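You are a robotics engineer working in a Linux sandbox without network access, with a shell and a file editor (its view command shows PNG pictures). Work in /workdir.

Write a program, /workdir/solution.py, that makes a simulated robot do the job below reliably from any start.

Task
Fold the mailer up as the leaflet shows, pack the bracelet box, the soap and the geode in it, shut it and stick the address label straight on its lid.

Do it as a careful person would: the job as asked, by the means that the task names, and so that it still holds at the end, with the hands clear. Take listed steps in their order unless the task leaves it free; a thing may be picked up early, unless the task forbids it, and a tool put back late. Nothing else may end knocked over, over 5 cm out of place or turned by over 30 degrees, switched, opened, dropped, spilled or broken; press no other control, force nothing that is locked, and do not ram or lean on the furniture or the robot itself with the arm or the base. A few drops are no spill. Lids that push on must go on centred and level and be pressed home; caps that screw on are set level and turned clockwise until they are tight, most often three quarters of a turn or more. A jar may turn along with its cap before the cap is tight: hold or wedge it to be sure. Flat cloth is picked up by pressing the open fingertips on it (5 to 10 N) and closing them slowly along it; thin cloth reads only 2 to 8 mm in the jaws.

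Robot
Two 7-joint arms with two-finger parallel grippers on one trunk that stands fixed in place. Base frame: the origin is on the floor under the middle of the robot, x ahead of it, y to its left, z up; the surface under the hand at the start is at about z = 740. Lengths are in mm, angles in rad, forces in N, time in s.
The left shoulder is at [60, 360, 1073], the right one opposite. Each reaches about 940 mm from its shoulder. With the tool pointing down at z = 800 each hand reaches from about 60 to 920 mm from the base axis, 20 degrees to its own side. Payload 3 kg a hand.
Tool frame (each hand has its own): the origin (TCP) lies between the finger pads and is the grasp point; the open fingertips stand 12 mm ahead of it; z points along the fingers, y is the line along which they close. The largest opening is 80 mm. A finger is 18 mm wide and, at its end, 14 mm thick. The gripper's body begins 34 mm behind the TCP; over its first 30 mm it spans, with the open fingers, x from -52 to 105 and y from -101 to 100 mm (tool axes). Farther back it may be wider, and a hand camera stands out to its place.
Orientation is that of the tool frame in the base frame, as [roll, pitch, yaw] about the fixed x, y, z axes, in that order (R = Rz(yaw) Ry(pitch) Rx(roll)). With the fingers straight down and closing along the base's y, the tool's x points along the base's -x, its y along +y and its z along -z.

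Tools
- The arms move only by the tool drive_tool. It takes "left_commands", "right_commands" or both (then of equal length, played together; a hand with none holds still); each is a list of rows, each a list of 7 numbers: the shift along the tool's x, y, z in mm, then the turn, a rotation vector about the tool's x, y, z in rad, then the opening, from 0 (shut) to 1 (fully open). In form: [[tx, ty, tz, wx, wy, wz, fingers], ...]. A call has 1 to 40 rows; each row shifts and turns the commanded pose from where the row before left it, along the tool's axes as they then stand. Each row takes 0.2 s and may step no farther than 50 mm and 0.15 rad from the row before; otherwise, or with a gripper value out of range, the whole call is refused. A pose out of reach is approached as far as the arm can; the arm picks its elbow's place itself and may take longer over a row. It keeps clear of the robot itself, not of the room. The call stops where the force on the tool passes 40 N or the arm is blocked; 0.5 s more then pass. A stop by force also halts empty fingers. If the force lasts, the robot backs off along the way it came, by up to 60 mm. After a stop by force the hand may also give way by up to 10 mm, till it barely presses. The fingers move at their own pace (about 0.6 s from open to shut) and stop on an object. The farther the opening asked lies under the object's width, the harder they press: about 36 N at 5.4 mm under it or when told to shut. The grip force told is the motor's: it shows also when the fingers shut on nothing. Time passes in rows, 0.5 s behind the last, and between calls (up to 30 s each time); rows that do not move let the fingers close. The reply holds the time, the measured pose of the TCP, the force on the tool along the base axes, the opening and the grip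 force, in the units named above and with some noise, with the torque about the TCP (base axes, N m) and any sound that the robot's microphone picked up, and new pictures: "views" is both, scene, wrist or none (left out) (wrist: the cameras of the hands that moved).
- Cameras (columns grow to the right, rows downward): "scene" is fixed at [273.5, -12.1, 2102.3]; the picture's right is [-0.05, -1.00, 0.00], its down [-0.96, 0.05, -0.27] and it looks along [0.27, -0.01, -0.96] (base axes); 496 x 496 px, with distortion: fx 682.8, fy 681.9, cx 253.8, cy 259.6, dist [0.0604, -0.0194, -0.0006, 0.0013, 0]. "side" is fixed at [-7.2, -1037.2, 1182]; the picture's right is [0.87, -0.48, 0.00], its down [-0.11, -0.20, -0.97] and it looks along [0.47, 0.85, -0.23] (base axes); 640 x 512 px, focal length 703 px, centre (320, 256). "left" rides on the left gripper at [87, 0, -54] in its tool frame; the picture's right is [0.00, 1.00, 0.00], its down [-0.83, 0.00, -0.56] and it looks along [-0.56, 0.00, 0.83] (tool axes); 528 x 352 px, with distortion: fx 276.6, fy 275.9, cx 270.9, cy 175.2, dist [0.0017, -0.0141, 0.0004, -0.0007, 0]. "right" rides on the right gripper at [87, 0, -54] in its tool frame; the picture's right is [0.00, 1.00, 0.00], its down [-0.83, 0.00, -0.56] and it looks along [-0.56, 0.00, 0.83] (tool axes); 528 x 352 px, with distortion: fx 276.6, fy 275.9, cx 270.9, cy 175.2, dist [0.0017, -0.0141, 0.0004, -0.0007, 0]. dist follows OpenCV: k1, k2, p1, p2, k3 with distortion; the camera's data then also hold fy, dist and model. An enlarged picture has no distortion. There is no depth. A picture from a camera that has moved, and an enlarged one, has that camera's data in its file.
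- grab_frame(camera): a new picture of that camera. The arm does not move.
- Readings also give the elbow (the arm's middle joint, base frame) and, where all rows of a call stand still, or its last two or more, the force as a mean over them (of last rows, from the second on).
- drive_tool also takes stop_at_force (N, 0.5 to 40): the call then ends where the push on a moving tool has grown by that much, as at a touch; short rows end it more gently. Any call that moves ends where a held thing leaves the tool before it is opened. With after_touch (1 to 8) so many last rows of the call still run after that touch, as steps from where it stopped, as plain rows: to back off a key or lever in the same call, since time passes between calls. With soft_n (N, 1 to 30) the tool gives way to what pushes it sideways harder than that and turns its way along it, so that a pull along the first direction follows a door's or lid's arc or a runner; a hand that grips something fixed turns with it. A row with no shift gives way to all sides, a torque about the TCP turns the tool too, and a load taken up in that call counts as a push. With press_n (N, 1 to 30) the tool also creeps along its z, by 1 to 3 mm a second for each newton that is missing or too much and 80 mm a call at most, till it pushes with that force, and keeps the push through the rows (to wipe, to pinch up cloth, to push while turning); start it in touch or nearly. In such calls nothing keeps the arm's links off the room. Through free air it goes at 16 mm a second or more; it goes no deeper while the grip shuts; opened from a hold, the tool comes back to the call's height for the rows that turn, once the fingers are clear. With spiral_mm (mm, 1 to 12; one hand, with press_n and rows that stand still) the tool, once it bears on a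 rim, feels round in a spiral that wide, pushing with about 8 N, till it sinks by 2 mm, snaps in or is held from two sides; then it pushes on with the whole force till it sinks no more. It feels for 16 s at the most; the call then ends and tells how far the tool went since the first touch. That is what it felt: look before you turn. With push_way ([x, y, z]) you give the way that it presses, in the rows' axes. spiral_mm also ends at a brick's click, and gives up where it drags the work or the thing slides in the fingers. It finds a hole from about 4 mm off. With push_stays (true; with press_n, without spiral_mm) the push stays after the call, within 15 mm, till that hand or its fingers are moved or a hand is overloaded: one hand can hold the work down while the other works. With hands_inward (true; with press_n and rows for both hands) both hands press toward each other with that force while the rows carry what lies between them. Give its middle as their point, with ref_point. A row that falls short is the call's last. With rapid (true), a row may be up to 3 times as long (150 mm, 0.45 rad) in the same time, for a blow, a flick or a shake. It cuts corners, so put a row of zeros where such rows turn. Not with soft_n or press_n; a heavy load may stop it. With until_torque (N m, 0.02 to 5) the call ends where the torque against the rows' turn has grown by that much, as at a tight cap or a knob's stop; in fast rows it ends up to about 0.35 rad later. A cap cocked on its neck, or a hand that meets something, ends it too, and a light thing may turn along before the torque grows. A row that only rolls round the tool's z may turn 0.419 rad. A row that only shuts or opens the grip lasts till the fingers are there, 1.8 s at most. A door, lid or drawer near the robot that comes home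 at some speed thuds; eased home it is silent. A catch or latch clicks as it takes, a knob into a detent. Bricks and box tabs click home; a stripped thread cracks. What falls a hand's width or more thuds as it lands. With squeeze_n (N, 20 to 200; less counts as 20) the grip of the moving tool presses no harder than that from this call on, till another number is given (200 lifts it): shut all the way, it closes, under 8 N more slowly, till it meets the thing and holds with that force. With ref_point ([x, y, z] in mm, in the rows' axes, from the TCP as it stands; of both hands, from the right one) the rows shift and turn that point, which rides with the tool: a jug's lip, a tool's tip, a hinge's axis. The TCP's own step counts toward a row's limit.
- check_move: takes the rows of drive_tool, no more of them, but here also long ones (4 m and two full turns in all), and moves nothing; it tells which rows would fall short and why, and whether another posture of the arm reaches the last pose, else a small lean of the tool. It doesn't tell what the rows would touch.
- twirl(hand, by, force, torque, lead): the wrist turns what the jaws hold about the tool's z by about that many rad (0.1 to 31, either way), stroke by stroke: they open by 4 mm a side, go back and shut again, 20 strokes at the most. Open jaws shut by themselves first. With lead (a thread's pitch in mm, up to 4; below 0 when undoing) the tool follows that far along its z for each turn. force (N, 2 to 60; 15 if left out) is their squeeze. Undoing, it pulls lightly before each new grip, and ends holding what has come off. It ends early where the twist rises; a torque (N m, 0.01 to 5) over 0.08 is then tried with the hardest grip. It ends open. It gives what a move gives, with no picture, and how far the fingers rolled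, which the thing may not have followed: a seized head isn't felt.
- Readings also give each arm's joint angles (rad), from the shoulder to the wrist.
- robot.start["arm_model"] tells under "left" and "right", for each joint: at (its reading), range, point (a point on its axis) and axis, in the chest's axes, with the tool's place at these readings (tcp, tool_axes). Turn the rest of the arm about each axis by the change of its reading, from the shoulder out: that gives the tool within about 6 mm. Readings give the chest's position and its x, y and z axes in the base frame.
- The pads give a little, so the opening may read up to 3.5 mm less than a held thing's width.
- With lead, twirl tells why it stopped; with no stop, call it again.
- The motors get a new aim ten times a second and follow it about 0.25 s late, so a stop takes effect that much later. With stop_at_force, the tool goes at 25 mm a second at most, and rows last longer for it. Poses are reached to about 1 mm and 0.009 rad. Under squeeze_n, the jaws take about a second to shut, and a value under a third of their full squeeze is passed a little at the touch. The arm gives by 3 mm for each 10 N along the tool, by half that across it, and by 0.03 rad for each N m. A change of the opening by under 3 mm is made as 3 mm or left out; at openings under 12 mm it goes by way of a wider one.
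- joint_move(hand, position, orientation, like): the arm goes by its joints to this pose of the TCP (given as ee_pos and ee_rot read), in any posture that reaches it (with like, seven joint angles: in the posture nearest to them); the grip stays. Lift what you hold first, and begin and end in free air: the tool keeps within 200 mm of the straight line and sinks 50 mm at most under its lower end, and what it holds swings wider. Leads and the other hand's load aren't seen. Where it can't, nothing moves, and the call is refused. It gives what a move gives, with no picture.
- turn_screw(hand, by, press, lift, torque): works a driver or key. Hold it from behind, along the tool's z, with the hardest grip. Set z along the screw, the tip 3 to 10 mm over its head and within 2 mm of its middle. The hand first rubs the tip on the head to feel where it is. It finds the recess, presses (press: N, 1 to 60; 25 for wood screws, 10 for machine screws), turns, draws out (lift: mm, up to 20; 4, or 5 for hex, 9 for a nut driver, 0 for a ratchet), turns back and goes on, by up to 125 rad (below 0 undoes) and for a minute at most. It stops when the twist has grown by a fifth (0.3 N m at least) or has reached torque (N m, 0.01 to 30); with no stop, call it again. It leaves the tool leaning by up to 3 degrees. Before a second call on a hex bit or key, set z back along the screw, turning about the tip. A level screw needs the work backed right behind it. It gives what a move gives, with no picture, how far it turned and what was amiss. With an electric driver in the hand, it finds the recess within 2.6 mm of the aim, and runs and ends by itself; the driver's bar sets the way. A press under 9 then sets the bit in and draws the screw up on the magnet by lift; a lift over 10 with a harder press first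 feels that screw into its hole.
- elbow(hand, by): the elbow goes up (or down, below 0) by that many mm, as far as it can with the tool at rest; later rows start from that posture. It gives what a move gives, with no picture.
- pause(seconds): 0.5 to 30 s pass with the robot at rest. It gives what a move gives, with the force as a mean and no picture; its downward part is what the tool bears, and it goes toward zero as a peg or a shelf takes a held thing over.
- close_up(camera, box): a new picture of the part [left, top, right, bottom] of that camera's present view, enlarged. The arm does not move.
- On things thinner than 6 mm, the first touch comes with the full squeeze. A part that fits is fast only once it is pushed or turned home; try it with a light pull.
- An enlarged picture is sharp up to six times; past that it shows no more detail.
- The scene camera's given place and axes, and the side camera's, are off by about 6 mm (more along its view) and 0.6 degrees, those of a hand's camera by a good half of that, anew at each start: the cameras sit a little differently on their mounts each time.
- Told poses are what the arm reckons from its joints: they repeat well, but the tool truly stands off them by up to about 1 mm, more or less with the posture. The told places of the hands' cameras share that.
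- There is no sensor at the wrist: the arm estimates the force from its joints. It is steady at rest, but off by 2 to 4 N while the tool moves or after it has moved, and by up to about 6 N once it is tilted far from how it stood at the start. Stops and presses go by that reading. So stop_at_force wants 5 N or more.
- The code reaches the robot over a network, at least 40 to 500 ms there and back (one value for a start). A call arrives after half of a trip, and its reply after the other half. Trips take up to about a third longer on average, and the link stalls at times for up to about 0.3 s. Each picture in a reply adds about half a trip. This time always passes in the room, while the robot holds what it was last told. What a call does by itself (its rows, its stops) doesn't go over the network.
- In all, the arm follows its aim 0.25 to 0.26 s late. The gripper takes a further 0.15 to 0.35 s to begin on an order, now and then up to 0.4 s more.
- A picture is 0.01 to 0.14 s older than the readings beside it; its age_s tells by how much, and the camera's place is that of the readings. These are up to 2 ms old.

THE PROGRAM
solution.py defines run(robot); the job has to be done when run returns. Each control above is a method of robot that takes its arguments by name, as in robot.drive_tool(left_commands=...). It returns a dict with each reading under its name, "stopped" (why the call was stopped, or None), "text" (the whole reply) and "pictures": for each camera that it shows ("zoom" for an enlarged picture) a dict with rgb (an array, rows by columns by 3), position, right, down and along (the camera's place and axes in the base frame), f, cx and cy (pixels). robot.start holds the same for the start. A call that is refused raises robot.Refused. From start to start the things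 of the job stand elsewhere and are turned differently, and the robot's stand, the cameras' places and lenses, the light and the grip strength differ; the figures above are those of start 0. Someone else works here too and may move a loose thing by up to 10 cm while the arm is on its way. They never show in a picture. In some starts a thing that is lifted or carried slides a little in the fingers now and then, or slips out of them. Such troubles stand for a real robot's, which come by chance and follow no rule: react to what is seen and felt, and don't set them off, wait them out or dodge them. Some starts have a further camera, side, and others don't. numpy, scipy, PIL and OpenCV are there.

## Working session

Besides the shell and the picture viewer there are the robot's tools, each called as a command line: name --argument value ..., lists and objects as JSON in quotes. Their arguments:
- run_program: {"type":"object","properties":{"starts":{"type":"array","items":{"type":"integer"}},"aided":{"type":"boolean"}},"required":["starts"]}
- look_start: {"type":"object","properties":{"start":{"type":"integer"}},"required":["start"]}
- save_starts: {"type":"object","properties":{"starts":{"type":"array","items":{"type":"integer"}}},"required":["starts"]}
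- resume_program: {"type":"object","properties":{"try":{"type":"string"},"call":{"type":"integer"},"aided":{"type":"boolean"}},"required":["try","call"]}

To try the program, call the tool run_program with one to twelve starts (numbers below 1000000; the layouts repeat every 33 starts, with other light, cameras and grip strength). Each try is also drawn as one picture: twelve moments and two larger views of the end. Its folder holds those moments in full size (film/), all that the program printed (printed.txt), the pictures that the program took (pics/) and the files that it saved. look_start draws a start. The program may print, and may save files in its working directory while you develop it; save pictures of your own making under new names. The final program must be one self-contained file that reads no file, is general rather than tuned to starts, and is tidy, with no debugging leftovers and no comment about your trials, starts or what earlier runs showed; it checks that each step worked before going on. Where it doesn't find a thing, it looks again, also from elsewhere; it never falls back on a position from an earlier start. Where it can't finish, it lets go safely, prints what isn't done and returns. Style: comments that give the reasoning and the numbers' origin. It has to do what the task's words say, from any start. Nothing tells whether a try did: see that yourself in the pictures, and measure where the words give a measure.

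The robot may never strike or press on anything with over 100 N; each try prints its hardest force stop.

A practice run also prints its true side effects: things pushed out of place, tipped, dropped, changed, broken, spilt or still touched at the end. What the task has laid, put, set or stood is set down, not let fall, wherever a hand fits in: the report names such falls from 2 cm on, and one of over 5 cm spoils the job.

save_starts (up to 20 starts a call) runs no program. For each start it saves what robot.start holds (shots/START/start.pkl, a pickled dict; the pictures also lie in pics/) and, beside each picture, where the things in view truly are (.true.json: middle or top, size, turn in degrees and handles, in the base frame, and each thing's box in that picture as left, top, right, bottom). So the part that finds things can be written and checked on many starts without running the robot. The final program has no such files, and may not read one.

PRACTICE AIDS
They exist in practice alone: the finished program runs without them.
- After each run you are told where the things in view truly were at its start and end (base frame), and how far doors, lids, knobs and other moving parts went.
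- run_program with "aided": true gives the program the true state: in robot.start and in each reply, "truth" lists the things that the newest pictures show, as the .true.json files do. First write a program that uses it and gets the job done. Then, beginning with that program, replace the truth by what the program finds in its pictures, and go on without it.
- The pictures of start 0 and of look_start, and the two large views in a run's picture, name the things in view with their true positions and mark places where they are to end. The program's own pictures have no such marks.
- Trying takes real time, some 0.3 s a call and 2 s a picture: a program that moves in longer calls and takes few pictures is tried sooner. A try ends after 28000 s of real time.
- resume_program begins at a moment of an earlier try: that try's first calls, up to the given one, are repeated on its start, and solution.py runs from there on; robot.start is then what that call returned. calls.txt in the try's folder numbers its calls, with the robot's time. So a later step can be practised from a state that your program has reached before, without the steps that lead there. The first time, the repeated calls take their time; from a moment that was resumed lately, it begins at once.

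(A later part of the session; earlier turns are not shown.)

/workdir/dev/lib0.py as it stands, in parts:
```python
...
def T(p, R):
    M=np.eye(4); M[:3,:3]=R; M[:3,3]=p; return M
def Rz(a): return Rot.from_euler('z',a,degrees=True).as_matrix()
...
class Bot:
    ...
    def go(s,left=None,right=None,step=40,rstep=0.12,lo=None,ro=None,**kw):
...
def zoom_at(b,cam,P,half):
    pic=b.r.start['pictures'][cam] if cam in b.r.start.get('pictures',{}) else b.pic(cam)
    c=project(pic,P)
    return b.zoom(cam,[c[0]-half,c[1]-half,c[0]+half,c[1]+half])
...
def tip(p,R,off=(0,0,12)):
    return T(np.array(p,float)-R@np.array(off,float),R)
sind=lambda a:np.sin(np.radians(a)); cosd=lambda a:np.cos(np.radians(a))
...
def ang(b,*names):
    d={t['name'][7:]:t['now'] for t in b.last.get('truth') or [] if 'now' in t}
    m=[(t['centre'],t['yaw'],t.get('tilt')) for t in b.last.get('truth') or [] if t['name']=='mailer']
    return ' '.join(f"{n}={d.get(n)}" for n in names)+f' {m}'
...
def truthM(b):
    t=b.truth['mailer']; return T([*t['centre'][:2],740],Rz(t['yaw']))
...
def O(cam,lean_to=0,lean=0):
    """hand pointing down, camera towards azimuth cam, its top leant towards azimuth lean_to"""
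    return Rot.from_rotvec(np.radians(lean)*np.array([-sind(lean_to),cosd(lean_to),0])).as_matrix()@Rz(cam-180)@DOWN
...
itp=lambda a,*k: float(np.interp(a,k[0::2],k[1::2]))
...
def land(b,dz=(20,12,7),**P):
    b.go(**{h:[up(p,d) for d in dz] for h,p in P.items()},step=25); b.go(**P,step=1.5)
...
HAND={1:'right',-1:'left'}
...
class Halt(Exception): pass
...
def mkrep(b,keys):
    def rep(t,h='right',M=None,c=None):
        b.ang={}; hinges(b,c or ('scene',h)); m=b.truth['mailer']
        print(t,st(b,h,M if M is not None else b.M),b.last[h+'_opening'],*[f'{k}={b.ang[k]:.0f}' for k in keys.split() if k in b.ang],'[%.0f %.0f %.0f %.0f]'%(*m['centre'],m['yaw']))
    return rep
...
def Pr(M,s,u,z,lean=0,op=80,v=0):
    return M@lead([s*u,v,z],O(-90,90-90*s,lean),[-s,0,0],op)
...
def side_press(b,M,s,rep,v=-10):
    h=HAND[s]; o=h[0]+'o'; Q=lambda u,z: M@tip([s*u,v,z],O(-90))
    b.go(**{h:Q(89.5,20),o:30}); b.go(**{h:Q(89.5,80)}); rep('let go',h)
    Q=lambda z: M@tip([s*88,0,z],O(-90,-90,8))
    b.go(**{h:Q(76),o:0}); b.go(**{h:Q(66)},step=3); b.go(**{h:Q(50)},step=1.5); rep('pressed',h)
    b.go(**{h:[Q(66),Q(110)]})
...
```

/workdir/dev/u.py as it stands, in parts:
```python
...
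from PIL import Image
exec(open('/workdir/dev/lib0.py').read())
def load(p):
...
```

View /workdir/start0/pics/000_scene.png

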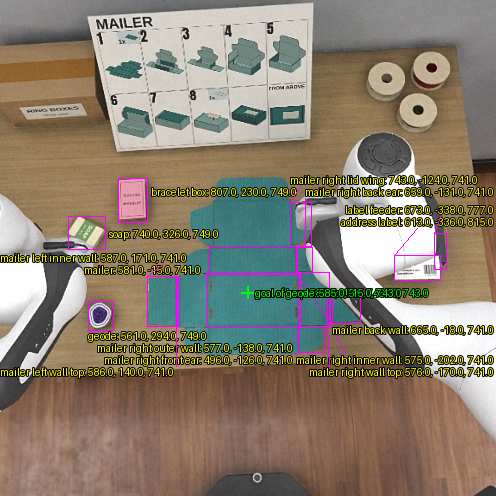

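```bash
cd /workdir; cat runs/043_start17/printed.txt | cut -c1-220; echo; cat runs/040_start17/printed.txt | cut -c1-200;  echo; cat runs/038_start17/printed.txt | cut -c1-200; ls runs/043_start17 runs/043_start17/film
```

```text
lift1 r [259.7  -0.3  39. ] F [ 3.9 -0.9 -0.3] 78.4 ro=9 rt=10 ri=10 lo=8 lt=11 li=10 [594 57 741 -88]
down r [275.9   0.3   0.6] F [-0.8 -0.7 -0.1] 79.4 ro=0 rt=1 ri=1 lo=0 lt=1 li=1 [593 57 741 -88]
lift2 r [150.3  -0.7 109.3] F [-0.5 -1.8  0.6] 79.4 ro=65 rt=37 ri=12 lo=64 lt=40 li=12 [593 57 741 -88]
over r [110.1  -0.6  59.9] F [ 0.9 -2.  -0.1] 79.4 ro=72 rt=77 ri=12 lo=70 lt=81 li=11 [594 57 741 -88]
hold r [114.3  -0.4  55.5] F [-0.9 -2.4  5.5] 80.1 ro=66 rt=85 ri=12 lo=66 lt=82 li=17 [594 57 741 -88]
L off r [114.8  -0.5  55.3] F [ 0.6 -2.9  5.8] 80.1 F=75 B=68 ro=66 rt=84 ri=13 lt=44 li=4 [594 57 741 -88]
tapped r [115.   -0.5  55. ] F [ 0.6 -0.7  3. ] 80.1 F=82 B=68 L=-23 ro=66 rt=85 ri=13 [594 57 741 -88]
B r [115.4  -0.9  54.9] F [ 1.5 -3.5  4.2] 79.8 F=82 L=25 ro=65 rt=86 ri=12 [591 58 741 -86]
narrow r [ 78.9 -10.4  55.9] F [-1.2 -5.9 18.4] 31.1 F=82 L=3 ro=92 rt=79 ri=16 [578 56 741 -82]
STOP stopped in row 4 (right hand): the force on the tool passed its limit 
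halt t 373.6 | l [662.3 124.6 928.9] F [1.8 0.2 0.5] o 0.0 | r [587.7 -22.2 811.2] F [-0.2 -3.1  7.5] o 40.2
F=82 L=3 rbe=132 rfe=102 ri=13 ro=92 rt=80 tuck=24 [578,59,741 y-82 t0]

F 365.7 r [108.   -0.2  53.7] F [-0.  -0.2  3.1] 80.1 rt=61 ro=88 ri=41 rfe=90 rbe=94 F=92 B=67 [595.0, 59.0, 741.0] -89.0 []
wing 373.2 r [108.4  -0.8  53.1] F [ 1.  -2.1  4.3] 79.8 rt=60 ro=90 ri=41 rfe=90 rbe=98 F=82 B=67 L=-21 [595.0, 57.0, 742.0] -90.0 []
B 376.5 r [108.4  -0.4  53.1] F [ 2.6 -2.1  3.3] 79.4 rt=58 ro=92 ri=46 rfe=102 rbe=103 F=82 B=68 [573.0, 44.0, 753.0] -75.0 []
narrow 383.9 r [82.2 -9.4 54.6] F [ 2.5 -2.1  2.1] 29.4 rt=67 ri=49 ro=90 rfe=90 F=82 B=84 L=-18 [574.0, 57.0, 741.0] -79.0 []
44 386.6 r [82.2 -9.  46.4] F [ 1.  -0.5  3.9] 28.7 rt=75 ri=59 ro=90 rfe=90 F=82 B=84 L=-18 [574.0, 57.0, 741.0] -79.0 []
32 388.7 r [81.8 -9.1 34.2] F [0.6 0.1 3.2] 29.0 ri=66 rt=82 ro=90 rfe=90 F=83 B=84 L=-19 [573.0, 57.0, 741.0] -78.0 []
18 390.9 r [81.9 -9.4 18.8] F [ 1.  -0.6  3.4] 28.7 ri=72 ro=90 rt=88 rfe=90 F=84 B=84 L=-20 [572.0, 57.0, 741.0] -78.0 []
20 392.8 r [83.4 -8.6 19.2] F [ 0.3 -1.2  0.8] 22.8 ri=83 ro=89 rt=84 rfe=89 F=83 B=85 L=-20 [573.0, 58.0, 742.0] -79.0 []
13 394.8 r [88.3 -8.9 19.5] F [ 0.7 -1.4  0.1] 15.7 ri=103 ro=89 rt=71 rfe=89 F=82 B=87 L=-20 [575.0, 58.0, 741.0] -81.0 []
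0 397.3 r [89.9 -8.9 19. ] F [ 0.5 -0.6  2.2] 9.8 ro=90 ri=107 rt=73 rfe=90 B=90 F=82 L=-16 [582.0, 59.0, 742.0] -85.0 []
down 400.0 r [89.4 -8.5 19. ] F [ 3.6 -2.5 10.4] 9.8 ro=90 ri=107 rt=73 rfe=90 B=91 F=82 [583.0, 59.0, 742.0] -85.0 []
open 402.2 r [89.  -9.2 16.4] F [ 0.6 -2.2  3.9] 39.5 ri=103 ro=90 rt=76 rfe=90 B=91 F=83 L=-18 [580.0, 57.0, 741.0] -84.0 []

pre 335.6 r [266.7  -0.4   0.9] F [ 5.  -1.8 -0.2] li=-1 ri=-1 lt=-2 rt=-2 lo=3 ro=3 rbe=82 rfe=90 [594.0, 60.0, 741.0] -88.0
15 337.9 r [261.9  -0.1  27.2] F [ 6.1 -0.4  0.7] li=6 ri=6 lt=6 rt=6 lo=9 ro=9 rbe=82 rfe=90 [595.0, 59.0, 741.0] -88.0
30 340.1 r [249.8   0.4  55.7] F [ 4.3 -2.2 -0.9] li=11 ri=11 lt=12 rt=12 lo=18 ro=19 rbe=82 rfe=90 [594.0, 59.0, 741.0] -88.0
54 342.4 r [218.   -0.8  90.1] F [ 2.2 -0.8  0.7] li=14 ri=14 lt=19 rt=18 lo=37 ro=37 rbe=82 rfe=90 [594.0, 59.0, 741.0] -88.0
75 344.5 r [179.3  -0.9 105.2] F [ 0.4 -2.7  1. ] li=11 ri=10 lt=24 rt=19 lo=57 ro=60 rbe=82 rfe=90 [594.0, 59.0, 741.0] -89.0
90 346.5 r [148.2  -1.  109.7] F [ 2.  -2.1  0.6] li=8 ri=7 lt=20 rt=16 lo=77 ro=80 rbe=85 rfe=90 [594.0, 59.0, 741.0] -89.0
(75, 105, 15) 348.8 r [126.5  -0.5  91.5] F [ 2.2 -1.8  0.4] ri=7 li=7 lt=18 rt=16 lo=90 ro=91 rfe=91 rbe=92 [593.0, 59.0, 741.0] -88.0
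(60, 88, 20) 351.2 r [110.1  -0.4  72. ] F [ 0.4 -0.7  3.1] lt=36 rt=33 ri=14 li=13 lo=92 ro=92 rfe=99 rbe=98 [594.0, 59.0, 741.0] -89.0
(58, 64, 20) 353.5 r [107.3  -0.7  49.5] F [ 0.5 -0.7  5. ] lt=63 rt=66 lo=86 ro=87 li=37 ri=29 rfe=90 rbe=93 [594.0, 59.0, 741.0] -89.0
runs/043_start17:
calls.txt
film
film.png
pics
printed.txt
solution.py

runs/043_start17/film:
00_313s.png
01_322s.png
02_328s.png
03_334s.png
04_338s.png
05_340s.png
06_344s.png
07_354s.png
08_364s.png
09_372s.png
10_374s.png
11_375s.png
```

```bash
cd /workdir
cat >> dev/lib0.py <<'E'
def flap(o,t,i,d,lean):
    """lead edge of a finger leaning `lean` that overlaps the side flap's tip by d"""
    e=lambda a:np.array([cosd(a),sind(a)]); th=o+t+i
    return np.array([93,1.5])+58*e(o)+7*e(o+t)+55.2*e(th)+1.5*e(th-90)-d*e(max(th,90-lean))
def lift2(b,M,rep,top=75):
    def both(ps,o=80,**kw): return b.go(right=[Pr(M,1,*p,op=o) for p in ps],left=[Pr(M,-1,*p,op=o) for p in ps],lo=o,ro=o,**kw)
    A=lambda a,pre,dz=0:(93+(120.2-pre)*cosd(a)+.9*sind(a),1.5+(120.2-pre)*sind(a)-.9*cosd(a)+dz)
    both([A(0,-8,100),A(0,-8,20),A(0,-8,8)],step=25); both([A(0,-8)],step=1.5); both([A(0,3)],step=2)
    both([A(a,3) for a in (2,5,9,14,19)]); rep('lift1'); b.r.pause(seconds=1)
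    both([A(a,3) for a in (14,9)]+[A(6,-8),(222,8)],step=15); both([(222,.6)],step=1.5); both([(211,.6)],step=2)
    A=lambda a:(93+itp(a,2,118,15,116.5,40,117,90,118)*cosd(a)+1.5*sind(a),118*sind(a)-itp(a,2,3.5,40,4,70,4.5))
    both([A(a) for a in (4,7,11,15,20,25,30,36,42,48,54,61,68,75,82,89) if a<=top]); rep('lift2'); b.r.pause(seconds=3)
    both([A(a) for a in (65,55,45,38)]+[(215,62),(225,120)],step=15); rep('rest')
def one_side(b,M,s,rep,v=-8):
    h,k=HAND[s],HAND[-s]; ho,ko=h[0]+'o',k[0]+'o'
    G=lambda z: M@tip([-s*70,-54,z],O(90+90*s))
    P=lambda u,z,lean=20,op=80: Pr(M,s,u,z,lean,op,v)
    b.go(**{k:[G(130),G(75)],ko:50,h:P(220,110,10),ho:80}); b.go(**{k:G(36)},step=20); b.go(**{k:G(36),ko:0},squeeze_n=60); b.go(**{k:G(33)},step=2); rep('held',k)
    b.go(**{h:[P(215,50,15),P(*flap(28,8,3,18,15),15)]},step=20)
    for ps in ([(35,10,4,18),(45,13,5,18),(53,16,6,18),(60,18,6,18)],[(68,20,7,17),(75,22,7,17),(83,24,8,16),(90,26,8,16)],[(91,33,10,15),(91,40,12,15),(91,47,16,14),(91,53,20,14)]):
        b.go(**{h:[P(*flap(*p,20)) for p in ps]},step=12); rep('over',h)
    for op in (60,48,38): b.go(**{h:P(48,70,24,op),ho:op},step=5)
    rep('narrow',h); b.go(**{h:[P(45,55,12,38),P(44,40,0,38),P(44,20,0,38)]},step=4); rep('down',h)
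    Q=lambda u,z: M@tip([s*u,v,z],O(-90))
    b.go(**{h:Q(83,20),ho:26},step=2); b.go(**{h:Q(87,20),ho:17},step=2); b.go(**{h:Q(89.5,20),ho:0},step=2,squeeze_n=40); rep('squeezed',h)
    side_press(b,M,s,rep,v)
    b.go(**{k:G(35),ko:40}); b.go(**{k:G(130),h:P(220,130,0)})
E
cat > dev/e15.py <<'E'
def exp(robot):
    b=Bot(robot); b.open=dict(left=0,right=0); M=b.M=T([594,57,740],Rz(-88)); rep=mkrep(b,'F B L tuck ro rt ri lo lt li rbe lbe')
    Hd=lambda z: M@tip([185,0,z],O(0))
    Wp=lambda a,u=-55,r=130: M@tip([u,51+r*cosd(a),59+r*sind(a)],O(180,180,55))
    b.go(right=Hd(110),ro=80,left=M@tip([-200,0,190],O(180,180,55))); land(b,right=Hd(2)); b.go(right=Hd(-7),step=2)
    b.go(left=[Wp(20,-170,140),Wp(20,-55,140)])
    for top in (110,125):
        b.go(left=[Wp(a,r=itp(a,30,140,80,130,130,122)) for a in np.arange(30,top+1,5)],step=12); rep(top,'left'); robot.pause(seconds=3)
        b.go(left=[Wp(a) for a in np.arange(top,55,-8)],step=12); rep('rest','left')
        if b.ang.get('L',0)>6: break
    b.go(left=[Wp(60,-180),M@tip([-260,0,130],O(-90))],right=[Hd(110),M@tip([260,0,130],O(-90))]); rep('free'); M=b.M=truthM(b)
    lift2(b,M,rep); M=b.M=truthM(b)
    one_side(b,M,1,rep); rep('right done'); M=b.M=truthM(b)
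    one_side(b,M,-1,rep); rep('left done')
    zoom_at(b,'scene',M[:3,3],60)
E
cat dev/lib0.py dev/e15.py > solution.py
```

```text
(no output)
```

resume_program --try "036_start17" --call 204 --aided true

```text
start 17: the program ran to its end; ended at 499 s after 127 calls; force stops 0; side effects: none; picture: runs/044_start17/film.png
truly, at the start (base frame, mm): mailer middle [602.0, 39.0, 741.0], turned -107.0 degrees; bracelet box middle [584.0, 470.0, 749.0], turned 92.0 degrees; mailer inside top [606.0, 38.0, 743.0], turned -107.0 degrees; soap middle [590.0, 311.0, 749.0], turned 177.0 degrees; geode middle [851.0, 270.0, 749.0], turned -89.0 degrees; address label middle [752.0, -299.0, 815.0], turned -84.0 degrees; mailer right front ear middle [490.0, -45.0, 741.0], turned to -0.0 degrees (shut 90.0, open 0.0); mailer right wall top middle [556.0, -109.0, 741.0], turned to 0.0 degrees (shut 90.0, open 0.0); mailer right outer wall middle [565.0, -78.0, 741.0], turned to -0.0 degrees (shut 90.0, open 0.0); mailer right inner wall middle [546.0, -139.0, 741.0], turned to 0.0 degrees (shut 90.0, open 0.0); mailer front wall middle [523.0, 64.0, 741.0], turned to 0.0 degrees (shut 90.0, open 0.0); mailer right back ear middle [646.0, -94.0, 741.0], turned to 0.0 degrees (shut 90.0, open 0.0); mailer left front ear middle [558.0, 172.0, 741.0], turned to -0.0 degrees (shut 90.0, open 0.0); mailer left inner wall middle [658.0, 217.0, 741.0], turned to 0.0 degrees (shut 90.0, open 0.0); candle cup middle [572.0, 656.0, 754.0], turned 90.0 degrees; mailer left wall top middle [648.0, 187.0, 741.0], turned to 0.0 degrees (shut 90.0, open 0.0)
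truly, at the end (base frame, mm): mailer middle [576.0, 49.0, 741.0], turned -86.0 degrees; bracelet box middle [584.0, 470.0, 749.0], turned 92.0 degrees; mailer inside top [580.0, 49.0, 743.0], turned -86.0 degrees; soap middle [699.0, 430.0, 749.0], turned 177.0 degrees; geode middle [851.0, 270.0, 749.0], turned -89.0 degrees; address label middle [752.0, -299.0, 815.0], turned -84.0 degrees; mailer right inner wall middle [583.0, -61.0, 806.0], turned to 63.0 degrees (shut 90.0, open 0.0); mailer right front ear middle [548.0, -43.0, 772.0], turned to 89.7 degrees (shut 90.0, open 0.0); mailer right wall top middle [585.0, -84.0, 787.0], turned to 38.0 degrees (shut 90.0, open 0.0); mailer front wall middle [518.0, 45.0, 770.0], turned to 82.1 degrees (shut 90.0, open 0.0); mailer right lid wing middle [654.0, -49.0, 851.0], turned to 0.1 degrees (shut 90.0, open 0.0); mailer right outer wall middle [584.0, -64.0, 763.0], turned to 46.4 degrees (shut 90.0, open 0.0); mailer right back ear middle [620.0, -41.0, 774.0], turned to 82.1 degrees (shut 90.0, open 0.0); mailer tuck flap middle [641.0, 53.0, 926.0], turned to 23.4 degrees (shut 90.0, open 0.0); mailer lid middle [647.0, 54.0, 850.0], turned to 11.0 degrees (shut 90.0, open 0.0); mailer left wall top middle [566.0, 187.0, 782.0], turned to 36.9 degrees (shut 90.0, open 0.0)
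truly, parts that move: mailer right front ear turns from 90 (shut) to 0 (open) degrees: -0 at the start, -0 to 105.7 on the way, 89.7 at the end; mailer right wall top turns from 90 (shut) to 0 (open) degrees: 0 at the start, -0.2 to 70.9 on the way, 38 at the end; mailer right outer wall turns from 90 (shut) to 0 (open) degrees: -0 at the start, -0.1 to 91 on the way, 46.4 at the end; mailer right inner wall turns from 90 (shut) to 0 (open) degrees: 0 at the start, 0 to 112 on the way, 63 at the end; mailer front wall turns from 90 (shut) to 0 (open) degrees: 0 at the start, 0 to 92.6 on the way, 82.1 at the end; mailer right back ear turns from 90 (shut) to 0 (open) degrees: 0 at the start, 0 to 100.4 on the way, 82.1 at the end; mailer left front ear turns from 90 (shut) to 0 (open) degrees: -0 at the start, -0 to 93 on the way, 89.6 at the end; mailer left inner wall turns from 90 (shut) to 0 (open) degrees: 0 at the start, 0 to 114.1 on the way, 66.1 at the end
 0. ] 79.1 ro=60 rt=20 ri=10 lo=59 lt=22 li=11 rbe=82 lbe=81 [594 59 741 -88]
rest r [279.7  -0.5 118.7] F [ 1.5 -1.8 -0.2] 79.4 ro=31 rt=8 ri=1 lo=30 lt=9 li=1 rbe=82 lbe=81 [594 58 741 -88]
held l [-69.7 -51.   41.8] F [-2.5 -1.7 22.2] 45.5 F=93 B=74 rt=8 ri=1 lo=29 lt=8 li=1 lbe=81 [577 46 741 -86]
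over r [180.   -9.4  75.9] F [ 0.8 -1.1 -0.3] 79.4 F=93 ro=67 rt=17 ri=7 lo=29 lt=8 li=1 rbe=82 lbe=81 [577 46 742 -86]
over r [120.5  -9.3  79.8] F [3.4 0.4 0. ] 79.1 ro=90 rt=31 ri=14 lo=29 lt=8 rbe=92 lbe=81 [577 46 742 -86]
over r [98.8 -9.3 58.1] F [ 1.4 -1.2  3.9] 79.4 ro=90 rt=61 ri=17 lo=29 lt=8 rbe=98 lbe=81 [577 46 741 -86]
narrow r [84.2 -7.5 57. ] F [13.2 -0.4  0.3] 42.3 ro=90 rt=69 ri=24 lo=29 lt=8 rbe=100 lbe=81 [578 48 743 -85]
down r [82.9 -5.8 26.3] F [12.  -0.3 14.5] 41.3 F=92 ro=91 rt=52 ri=88 lo=29 lt=8 rbe=95 lbe=81 [579 48 741 -85]
squeezed r [90.9 -6.  24.1] F [2.6 3.  7.4] 25.2 F=92 ro=90 rt=45 ri=112 lo=29 lt=8 rbe=92 lbe=81 [579 48 741 -85]
let go r [90.  -9.  78.4] F [ 1.5 -1.6  1. ] 29.7 ro=88 rt=52 ri=82 lo=29 lt=8 rbe=89 lbe=81 [580 48 741 -84]
pressed r [88.7  0.2 63.2] F [ 6.3 -8.5 30.3] 0.0 ro=86 rt=65 ri=52 lo=29 lt=8 rbe=88 lbe=81 [580 48 741 -84]
right done r [273.6  -8.4 129.5] F [-1.  -2.4 -0.8] 0.0 F=82 L=11 tuck=23 rt=38 lo=29 lt=8 li=1 lbe=81 [575 50 741 -86]
held r [ 70.9 -54.1  35.8] F [ 1.7 -2.8  7.4] 2.8 F=90 B=72 ro=48 rt=38 ri=64 lt=8 li=1 rbe=82 [575 48 741 -86]
over l [-181.    -8.1   75.5] F [-2.1  0.7 -1.4] 79.8 F=90 ro=48 rt=38 ri=64 lo=60 lt=14 li=5 rbe=82 [575 48 741 -86]
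over l [-121.8   -8.1   79.5] F [-4.   1.  -0.2] 79.4 F=90 ro=48 rt=38 ri=64 lo=90 lt=22 li=10 lbe=92 [575 48 742 -86]
over l [-99.7  -7.6  58.4] F [-3.3  0.7  3. ] 79.4 F=90 ro=48 rt=38 ri=64 lo=90 lt=60 li=13 lbe=99 [576 47 741 -86]
narrow l [-79.5  -7.9  55.8] F [-1.8  2.5  0.2] 38.5 F=90 ro=48 rt=38 ri=64 lo=88 lt=68 li=24 lbe=96 [576 47 741 -86]
down l [-75.9  -7.1  22.9] F [ 3.2 -1.   8.3] 39.2 F=90 ro=48 rt=38 ri=64 lo=89 lt=44 li=103 lbe=89 [576 48 741 -86]
squeezed l [-84.9  -8.6  20.7] F [13.  -2.6  0.3] 26.9 F=89 ro=48 rt=38 ri=64 lo=90 lt=42 li=114 lbe=89 [574 54 741 -85]
let go l [-90.9  -8.3  78.7] F [-0.3  0.2 -1.7] 30.1 F=90 ro=48 rt=38 ri=64 lo=51 lt=36 li=66 lbe=81 [575 49 742 -86]
pressed l [-85.5   0.1  65.3] F [  1.6 -12.2  35.7] 0.0 F=89 ro=48 rt=38 ri=64 lo=38 lt=42 li=81 lbe=91 [576 49 741 -86]
left done r [ 70.8 -55.  129.3] F [ 1.  -2.  -0.4] 39.9 F=82 L=11 tuck=23 ro=46 rt=38 ri=63 lt=37 rbe=82 [576 49 741 -86]
```

```bash
cd /workdir; head -12 runs/044_start17/printed.txt | cut -c1-200; ls runs/044_start17/film runs/044_start17/pics | head -80; grep -n "" runs/044_start17/calls.txt | sed -n '205,290p' | cut -c1-110
```

```text
110 l [-55.4   8.2 175.2] F [0.1 4.4 1.9] 0.0 L=23 tuck=22 ro=0 rt=-0 ri=0 rbe=82 [595 58 742 -88]
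rest l [-54.8 112.  171.8] F [0.2 1.7 1.1] 0.0 L=3 tuck=23 ro=0 rt=-0 ri=0 rbe=82 lbe=81 [595 58 742 -88]
125 l [-54.7 -19.  158.6] F [1.3 2.9 1.7] 0.0 L=37 tuck=24 ro=-0 rt=-0 ri=0 rbe=82 [595 58 742 -88]
rest l [-54.6 114.2 170.5] F [0.1 1.  0.3] 0.0 L=14 tuck=24 ro=0 rt=-0 ri=0 rbe=82 lbe=81 [595 58 742 -88]
free r [259.3  -0.1 129.2] F [0.  0.3 1.1] 79.4 ro=0 rt=-0 ri=0 lo=0 lt=-0 li=0 rbe=82 lbe=81 [594 58 742 -88]
lift1 r [260.4  -0.9  36.8] F [ 4.3 -2.7  0.2] 78.4 ro=8 rt=10 ri=10 lo=8 lt=11 li=10 rbe=82 lbe=81 [594 58 741 -88]
lift2 r [179.   -0.3 109.2] F [ 2.3 -1.1  0. ] 79.1 ro=60 rt=20 ri=10 lo=59 lt=22 li=11 rbe=82 lbe=81 [594 59 741 -88]
rest r [279.7  -0.5 118.7] F [ 1.5 -1.8 -0.2] 79.4 ro=31 rt=8 ri=1 lo=30 lt=9 li=1 rbe=82 lbe=81 [594 58 741 -88]
held l [-69.7 -51.   41.8] F [-2.5 -1.7 22.2] 45.5 F=93 B=74 rt=8 ri=1 lo=29 lt=8 li=1 lbe=81 [577 46 741 -86]
over r [180.   -9.4  75.9] F [ 0.8 -1.1 -0.3] 79.4 F=93 ro=67 rt=17 ri=7 lo=29 lt=8 li=1 rbe=82 lbe=81 [577 46 742 -86]
over r [120.5  -9.3  79.8] F [3.4 0.4 0. ] 79.1 ro=90 rt=31 ri=14 lo=29 lt=8 rbe=92 lbe=81 [577 46 742 -86]
over r [98.8 -9.3 58.1] F [ 1.4 -1.2  3.9] 79.4 ro=90 rt=61 ri=17 lo=29 lt=8 rbe=98 lbe=81 [577 46 741 -86]
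runs/044_start17/film:
00_313s.png
01_340s.png
02_362s.png
03_383s.png
04_409s.png
05_419s.png
06_433s.png
07_456s.png
08_467s.png
09_475s.png
10_493s.png
11_499s.png

runs/044_start17/pics:
247_zoom.json
247_zoom.png
255_scene.json
255_scene.png
256_left.json
256_left.png
259_scene.json
259_scene.png
260_left.json
260_left.png
262_scene.json
262_scene.png
263_left.json
263_left.png
266_scene.json
266_scene.png
267_left.json
267_left.png
269_scene.json
269_scene.png
270_right.json
270_right.png
275_scene.json
275_scene.png
276_right.json
276_right.png
282_scene.json
282_scene.png
283_right.json
283_right.png
286_scene.json
286_scene.png
287_right.json
287_right.png
292_scene.json
292_scene.png
293_left.json
293_left.png
296_scene.json
296_scene.png
297_right.json
297_right.png
299_scene.json
299_scene.png
300_right.json
300_right.png
302_scene.json
302_scene.png
303_right.json
303_right.png
307_scene.json
307_scene.png
308_right.json
308_right.png
310_scene.json
310_scene.png
311_right.json
311_right.png
315_scene.json
315_scene.png
316_right.json
316_right.png
319_scene.json
319_scene.png
320_right.json
205:205 317.3 s drive_tool
206:206 319.3 s drive_tool
207:207 321.0 s drive_tool
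208:208 322.8 s drive_tool
209:209 326.1 s drive_tool
210:210 332.0 s drive_tool
211:211 332.3 s grab_frame
212:212 332.7 s grab_frame
213:213 336.6 s pause
214:214 340.1 s drive_tool
215:215 340.3 s grab_frame
216:216 340.7 s grab_frame
217:217 347.4 s drive_tool
218:218 347.7 s grab_frame
219:219 348.1 s grab_frame
220:220 352.0 s pause
221:221 356.1 s drive_tool
222:222 356.4 s grab_frame
223:223 356.8 s grab_frame
224:224 361.5 s drive_tool
225:225 361.7 s grab_frame
226:226 362.1 s grab_frame
227:227 365.1 s drive_tool
228:228 367.1 s drive_tool
229:229 369.1 s drive_tool
230:230 370.9 s drive_tool
231:231 371.1 s grab_frame
232:232 371.5 s grab_frame
233:233 373.4 s pause
234:234 375.0 s drive_tool
235:235 376.7 s drive_tool
236:236 378.7 s drive_tool
237:237 382.4 s drive_tool
238:238 382.6 s grab_frame
239:239 383.0 s grab_frame
240:240 386.9 s pause
241:241 390.3 s drive_tool
242:242 390.5 s grab_frame
243:243 390.9 s grab_frame
244:244 395.0 s drive_tool
245:245 396.2 s drive_tool
246:246 401.9 s drive_tool
247:247 403.1 s drive_tool
248:248 403.4 s grab_frame
249:249 403.8 s grab_frame
250:250 405.9 s drive_tool
251:251 408.4 s drive_tool
252:252 408.7 s grab_frame
253:253 409.1 s grab_frame
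254:254 411.6 s drive_tool
255:255 411.8 s grab_frame
256:256 412.2 s grab_frame
257:257 413.9 s drive_tool
258:258 414.2 s grab_frame
259:259 414.6 s grab_frame
260:260 416.1 s drive_tool
261:261 417.2 s drive_tool
262:262 418.9 s drive_tool
263:263 419.1 s grab_frame
264:264 419.5 s grab_frame
265:265 422.6 s drive_tool
266:266 422.9 s grab_frame
267:267 423.3 s grab_frame
268:268 425.0 s drive_tool
269:269 426.6 s drive_tool
270:270 428.3 s drive_tool
271:271 428.6 s grab_frame
272:272 428.9 s grab_frame
273:273 430.8 s drive_tool
274:274 432.7 s drive_tool
275:275 432.9 s grab_frame
276:276 433.3 s grab_frame
277:277 435.1 s drive_tool
278:278 436.7 s drive_tool
279:279 439.6 s drive_tool
280:280 439.9 s grab_frame
281:281 440.3 s grab_frame
282:282 441.8 s drive_tool
283:283 443.2 s drive_tool
284:284 445.8 s drive_tool
285:285 446.0 s grab_frame
286:286 446.4 s grab_frame
287:287 451.2 s drive_tool
288:288 452.4 s drive_tool
289:289 454.4 s drive_tool
290:290 455.5 s drive_tool
```

View /workdir/runs/044_start17/film.png

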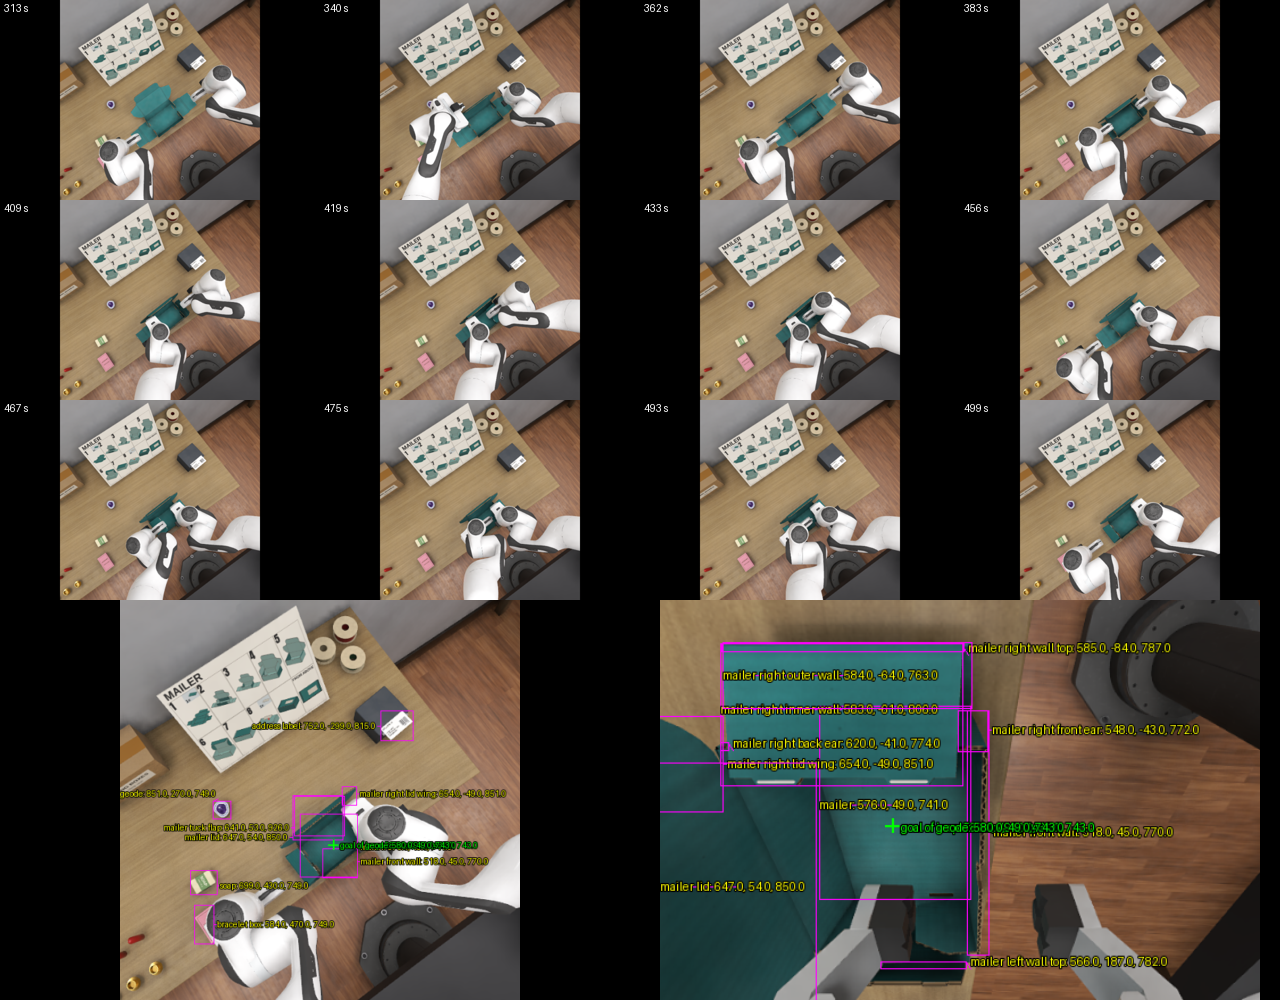

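```bash
cd /workdir
cat > dev/e16.py <<'E'
def exp(robot):
    b=Bot(robot); M=b.M=T([580,-95,740],Rz(-2)); b.open=dict(left=1,right=1); b.nofeed=1; rep=mkrep(b,'F B L tuck')
    U=lambda v,z,lean: M@tip([0,v,z],O(90,90,lean),(-8,0,12))
    Q=lambda a,r,top=50: U(54+r*cosd(a),r*sind(a),min(top,itp(r*sind(a),11,24,45,43,58,50)))
    H=lambda s,v,z,lean=20: M@tip([0,v,z],O(90*s,90*s,lean),(8,0,12))
    b.cmd['right']=H(-1,-22,-8,12); b.go(right=H(-1,-22,20,12),step=10); land(b,right=H(-1,-28,2,18)); b.go(right=H(-1,-28,-9,18),step=2.5)
    for ps in ([(5,205),(8,202),(12,198),(18,195),(24,192),(30,189),(38,186),(46,184),(54,183),(62,182),(70,182),(78,182),(86,182),(94,182)],
               [(a,182) for a in (80,65,50,38,30)],[(28,125)],[(a,125) for a in (36,44,52,60,68,76,82)],[(84,100,45),(84,72,45)],[(92,62,45),(100,54,45),(108,52,45)],[(116,51,45),(124,50,45)]):
        b.go(left=[Q(*p) for p in ps],step=15)
    P=lambda a,r,l: U(54+r*cosd(a),r*sind(a)+3,l)
    for ps in ([(131,49,42),(137,48,40),(142,47,38)],[(147,46,34)],[(152,45,30)],[(157,44,26)],[(162,44,24)]):
        b.go(left=[P(*p) for p in ps],step=5); rep(ps[-1],'left',c=('scene','left','right'))
        if abs(b.last['left_force'][2])>20: break
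    robot.pause(seconds=5)
    b.go(left=[P(150,46,30)]+[Q(a,50,42) for a in (130,115,100,85,70)]+[Q(50,70,42),Q(25,110,30),Q(12,190,24),Q(8,240,24),Q(25,260,24)],step=15)
    b.go(right=H(-1,-28,90,18),step=15); b.go(right=H(-1,-100,140,18)); rep('rest',c=('scene','left','right'))
E
cat dev/lib0.py dev/e16.py > solution.py
```

```text
(no output)
```

resume_program --try "030_start17" --call 84 --aided true

```text
start 17: the program ran to its end; ended at 188 s after 30 calls; force stops 1, the hardest at 56 N; side effects: none; picture: runs/045_start17/film.png
truly, at the start (base frame, mm): mailer middle [602.0, 39.0, 741.0], turned -107.0 degrees; bracelet box middle [584.0, 470.0, 749.0], turned 92.0 degrees; mailer inside top [606.0, 38.0, 743.0], turned -107.0 degrees; soap middle [590.0, 311.0, 749.0], turned 177.0 degrees; geode middle [851.0, 270.0, 749.0], turned -89.0 degrees; address label middle [752.0, -299.0, 815.0], turned -84.0 degrees; mailer right front ear middle [490.0, -45.0, 741.0], turned to -0.0 degrees (shut 90.0, open 0.0); mailer right wall top middle [556.0, -109.0, 741.0], turned to 0.0 degrees (shut 90.0, open 0.0); mailer right outer wall middle [565.0, -78.0, 741.0], turned to -0.0 degrees (shut 90.0, open 0.0); mailer right inner wall middle [546.0, -139.0, 741.0], turned to 0.0 degrees (shut 90.0, open 0.0); mailer front wall middle [523.0, 64.0, 741.0], turned to 0.0 degrees (shut 90.0, open 0.0); mailer right back ear middle [646.0, -94.0, 741.0], turned to 0.0 degrees (shut 90.0, open 0.0); mailer left front ear middle [558.0, 172.0, 741.0], turned to -0.0 degrees (shut 90.0, open 0.0); mailer left inner wall middle [658.0, 217.0, 741.0], turned to 0.0 degrees (shut 90.0, open 0.0); candle cup middle [572.0, 656.0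, 754.0], turned 90.0 degrees; mailer left wall top middle [648.0, 187.0, 741.0], turned to 0.0 degrees (shut 90.0, open 0.0)
truly, at the end (base frame, mm): mailer middle [580.0, -96.0, 741.0], turned -2.0 degrees; bracelet box middle [584.0, 470.0, 749.0], turned 92.0 degrees; mailer inside top [581.0, -92.0, 743.0], turned -2.0 degrees; soap middle [699.0, 430.0, 749.0], turned 177.0 degrees; geode middle [851.0, 270.0, 749.0], turned -89.0 degrees; address label middle [752.0, -299.0, 815.0], turned -84.0 degrees; mailer front wall middle [578.0, -154.0, 770.0], turned to 81.7 degrees (shut 90.0, open 0.0); mailer left front ear middle [465.0, -151.0, 769.0], turned to -0.8 degrees (shut 90.0, open 0.0); mailer right front ear middle [692.0, -158.0, 769.0], turned to -0.8 degrees (shut 90.0, open 0.0); mailer tuck flap middle [585.0, 36.0, 909.0], turned to 20.1 degrees (shut 90.0, open 0.0); mailer lid middle [584.0, 1.0, 841.0], turned to -21.3 degrees (shut 90.0, open 0.0); mailer back wall middle [582.0, -36.0, 770.0], turned to 76.9 degrees (shut 90.0, open 0.0); mailer left outer wall middle [458.0, -92.0, 741.0], turned to -0.0 degrees (shut 90.0, open 0.0); mailer right outer wall middle [703.0, -100.0, 742.0], turned to 0.0 degrees (shut 90.0, open 0.0); mailer left lid wing middle [480.0, 4.0, 842.0], turned to 0.2 degrees (shut 90.0, open 0.0); mailer right lid wing middle [687.0, -3.0, 842.0], turned to 0.1 degrees (shut 90.0, open 0.0)
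truly, parts that move: mailer right front ear turns from 90 (shut) to 0 (open) degrees: -0 at the start, -10.3 to 0.1 on the way, -0.8 at the end; mailer right wall top turns from 90 (shut) to 0 (open) degrees: 0 at the start, 0 to 0 on the way, 0 at the end; mailer right outer wall turns from 90 (shut) to 0 (open) degrees: -0 at the start, -0 to 0.1 on the way, 0 at the end; mailer right inner wall turns from 90 (shut) to 0 (open) degrees: 0 at the start, 0 to 0 on the way, 0 at the end; mailer front wall turns from 90 (shut) to 0 (open) degrees: 0 at the start, 0 to 139.8 on the way, 81.7 at the end; mailer right back ear turns from 90 (shut) to 0 (open) degrees: 0 at the start, -5.2 to 0.9 on the way, -1.1 at the end; mailer left front ear turns from 90 (shut) to 0 (open) degrees: -0 at the start, -10.3 to -0 on the way, -0.8 at the end; mailer left inner wall turns from 90 (shut) to 0 (open) degrees: 0 at the start, 0 to 0 on the way, 0 at the end
(142, 47, 38) l [ 0.6 26.9 33. ] F [-1.1 12.7 11.9] 79.4 F=82 B=134 L=-44 [581 -96 741 -2]
(147, 46, 34) l [ 0.8 25.2 31.5] F [-1.7 11.8 14.9] 79.4 F=82 B=137 L=-49 [581 -96 741 -2]
(152, 45, 30) l [ 1.  25.3 31.5] F [-5.9 16.4 22.5] 79.4 F=82 B=137 L=-47 [581 -96 741 -2]
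rest r [ -0.9 -91.9 142.7] F [-1.6  1.1 -2.3] 79.4 F=82 B=77 L=-21 tuck=20 [580 -96 741 -2]
```

```bash
cd /workdir; cut -c1-200 runs/045_start17/printed.txt; ls runs/045_start17/pics runs/045_start17/film; cat dev/mont.py
```

```text
(142, 47, 38) l [ 0.6 26.9 33. ] F [-1.1 12.7 11.9] 79.4 F=82 B=134 L=-44 [581 -96 741 -2]
(147, 46, 34) l [ 0.8 25.2 31.5] F [-1.7 11.8 14.9] 79.4 F=82 B=137 L=-49 [581 -96 741 -2]
(152, 45, 30) l [ 1.  25.3 31.5] F [-5.9 16.4 22.5] 79.4 F=82 B=137 L=-47 [581 -96 741 -2]
rest r [ -0.9 -91.9 142.7] F [-1.6  1.1 -2.3] 79.4 F=82 B=77 L=-21 tuck=20 [580 -96 741 -2]
runs/045_start17/film:
00_0s.png
01_20s.png
02_36s.png
03_54s.png
04_72s.png
05_88s.png
06_106s.png
07_120s.png
08_142s.png
09_166s.png
10_170s.png
11_188s.png

runs/045_start17/pics:
121_scene.json
121_scene.png
122_left.json
122_left.png
123_right.json
123_right.png
125_scene.json
125_scene.png
126_left.json
126_left.png
127_right.json
127_right.png
129_scene.json
129_scene.png
130_left.json
130_left.png
131_right.json
131_right.png
137_scene.json
137_scene.png
138_left.json
138_left.png
139_right.json
139_right.png
import sys
from PIL import Image
# usage: mont.py out cols scale files...
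out,cols,sc=sys.argv[1],int(sys.argv[2]),float(sys.argv[3])
ims=[Image.open(f).convert('RGB') for f in sys.argv[4:]]
ims=[i.resize((int(i.width*sc),int(i.height*sc)),Image.LANCZOS) for i in ims]
w=max(i.width for i in ims); h=max(i.height for i in ims)
W=Image.new('RGB',(w*cols,h*((len(ims)+cols-1)//cols)))
for k,im in enumerate(ims): W.paste(im,((k%cols)*w,(k//cols)*h))
W.save(out)
```

```bash
cd /workdir; python dev/mont.py /tmp/m.png 3 0.9 runs/045_start17/pics/129_scene.png runs/045_start17/pics/130_left.png runs/045_start17/pics/131_right.png
```

```text
(no output)
```

View /tmp/m.png

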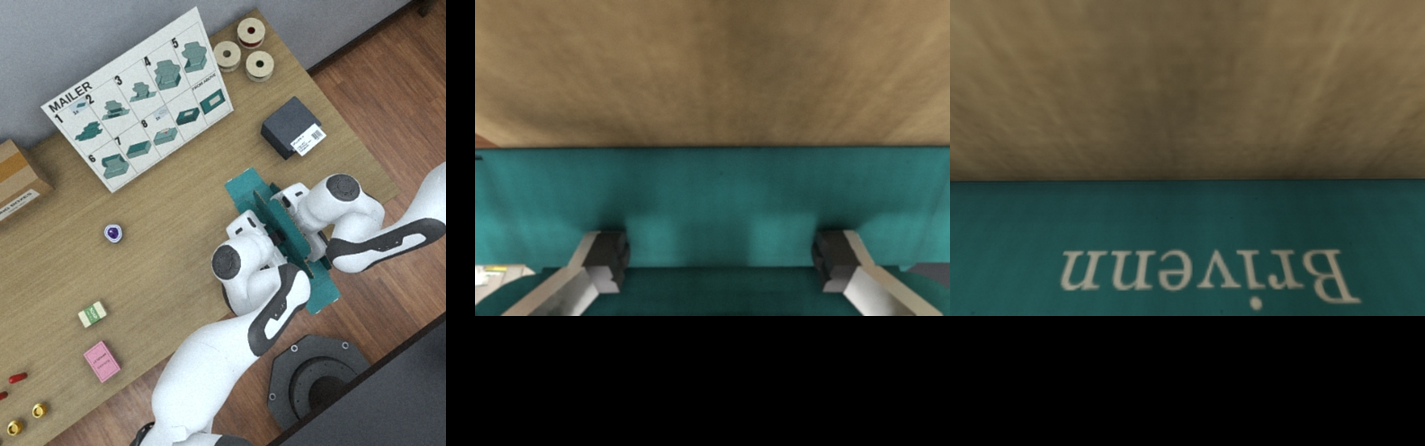

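```bash
cd /workdir
python - <<'E'
s=open('/workdir/dev/lib0.py').read()
i=s.index('def one_side')
s=s[:i]+'''def one_side(b,M,s,rep,v=-14,first=False):
    h,k=HAND[s],HAND[-s]; ho,ko=h[0]+'o',k[0]+'o'
    G=lambda z: M@tip([-s*70,-54,z],O(90+90*s))
    P=lambda u,z,lean=20,op=80: Pr(M,s,u,z,lean,op,v)
    Wp=lambda a,u=55,r=130: M@tip([-s*u,54+r*cosd(a),59+r*sind(a)],O(90+90*s,90+90*s,55))
    b.go(**{k:[G(130),G(75)],ko:50,h:P(220,110,10),ho:80}); b.go(**{k:G(36)},step=20); b.go(**{k:G(36),ko:0},squeeze_n=60); b.go(**{k:G(33)},step=2); rep('held',k)
    b.go(**{h:[P(215,50,15),P(*flap(28,8,3,18,15),15)]},step=20)
    b.go(**{h:[P(*flap(*p,20)) for p in [(35,10,4,18),(45,13,5,18),(53,16,6,18),(60,18,6,18),(68,20,7,17),(75,22,7,17),(83,24,8,16),(90,26,8,16),(91,33,10,15),(91,42,13,15)]]},step=12); rep('over',h)
    if first:
        b.go(**{k:G(35),ko:40}); b.go(**{k:G(130)}); rep('alone',h)
        b.go(**{k:[M@tip([-s*200,0,190],O(90+90*s,90+90*s,55)),Wp(20,170,140),Wp(20,55,140)],ko:0})
        b.go(**{k:[Wp(a,r=itp(a,30,140,80,130)) for a in np.arange(30,93,6)]},step=12); rep('B',h,c=('scene','left','right'))
    b.go(**{h:[P(*flap(*p,20)) for p in [(91,47,16,14),(91,53,20,14)]]},step=12)
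    for op in (60,48,38): b.go(**{h:P(48,70,24,op),ho:op},step=5)
    rep('narrow',h); b.go(**{h:[P(45,55,12,38),P(44,40,0,38),P(44,20,0,38)]},step=4); rep('down',h)
    Q=lambda u,z: M@tip([s*u,v,z],O(-90))
    b.go(**{h:Q(83,20),ho:26},step=2); b.go(**{h:Q(87,20),ho:17},step=2); b.go(**{h:Q(89.5,20),ho:0},step=2,squeeze_n=40); rep('squeezed',h)
    if first: b.go(**{k:[Wp(65),Wp(65,170),M@tip([-s*250,0,150],O(-90))],ko:80},step=25)
    side_press(b,M,s,rep,v)
    if not first: b.go(**{k:G(35),ko:40}); b.go(**{k:[G(130),M@tip([-s*230,-30,150],O(-90))],h:P(220,130,0)})
    else: b.go(**{h:P(220,130,0)})
'''
open('/workdir/dev/lib0.py','w').write(s)
E
cat > dev/e15.py <<'E'
def exp(robot):
    b=Bot(robot); b.open=dict(left=0,right=0); M=b.M=T([594,57,740],Rz(-88)); rep=mkrep(b,'F B L ro rt ri lo lt li rbe lbe')
    lift2(b,M,rep); M=b.M=truthM(b)
    one_side(b,M,1,rep,first=True); rep('right done'); M=b.M=truthM(b)
    one_side(b,M,-1,rep); rep('left done')
    zoom_at(b,'scene',M[:3,3],60)
E
cat dev/lib0.py dev/e15.py > solution.py
```

```text
(no output)
```

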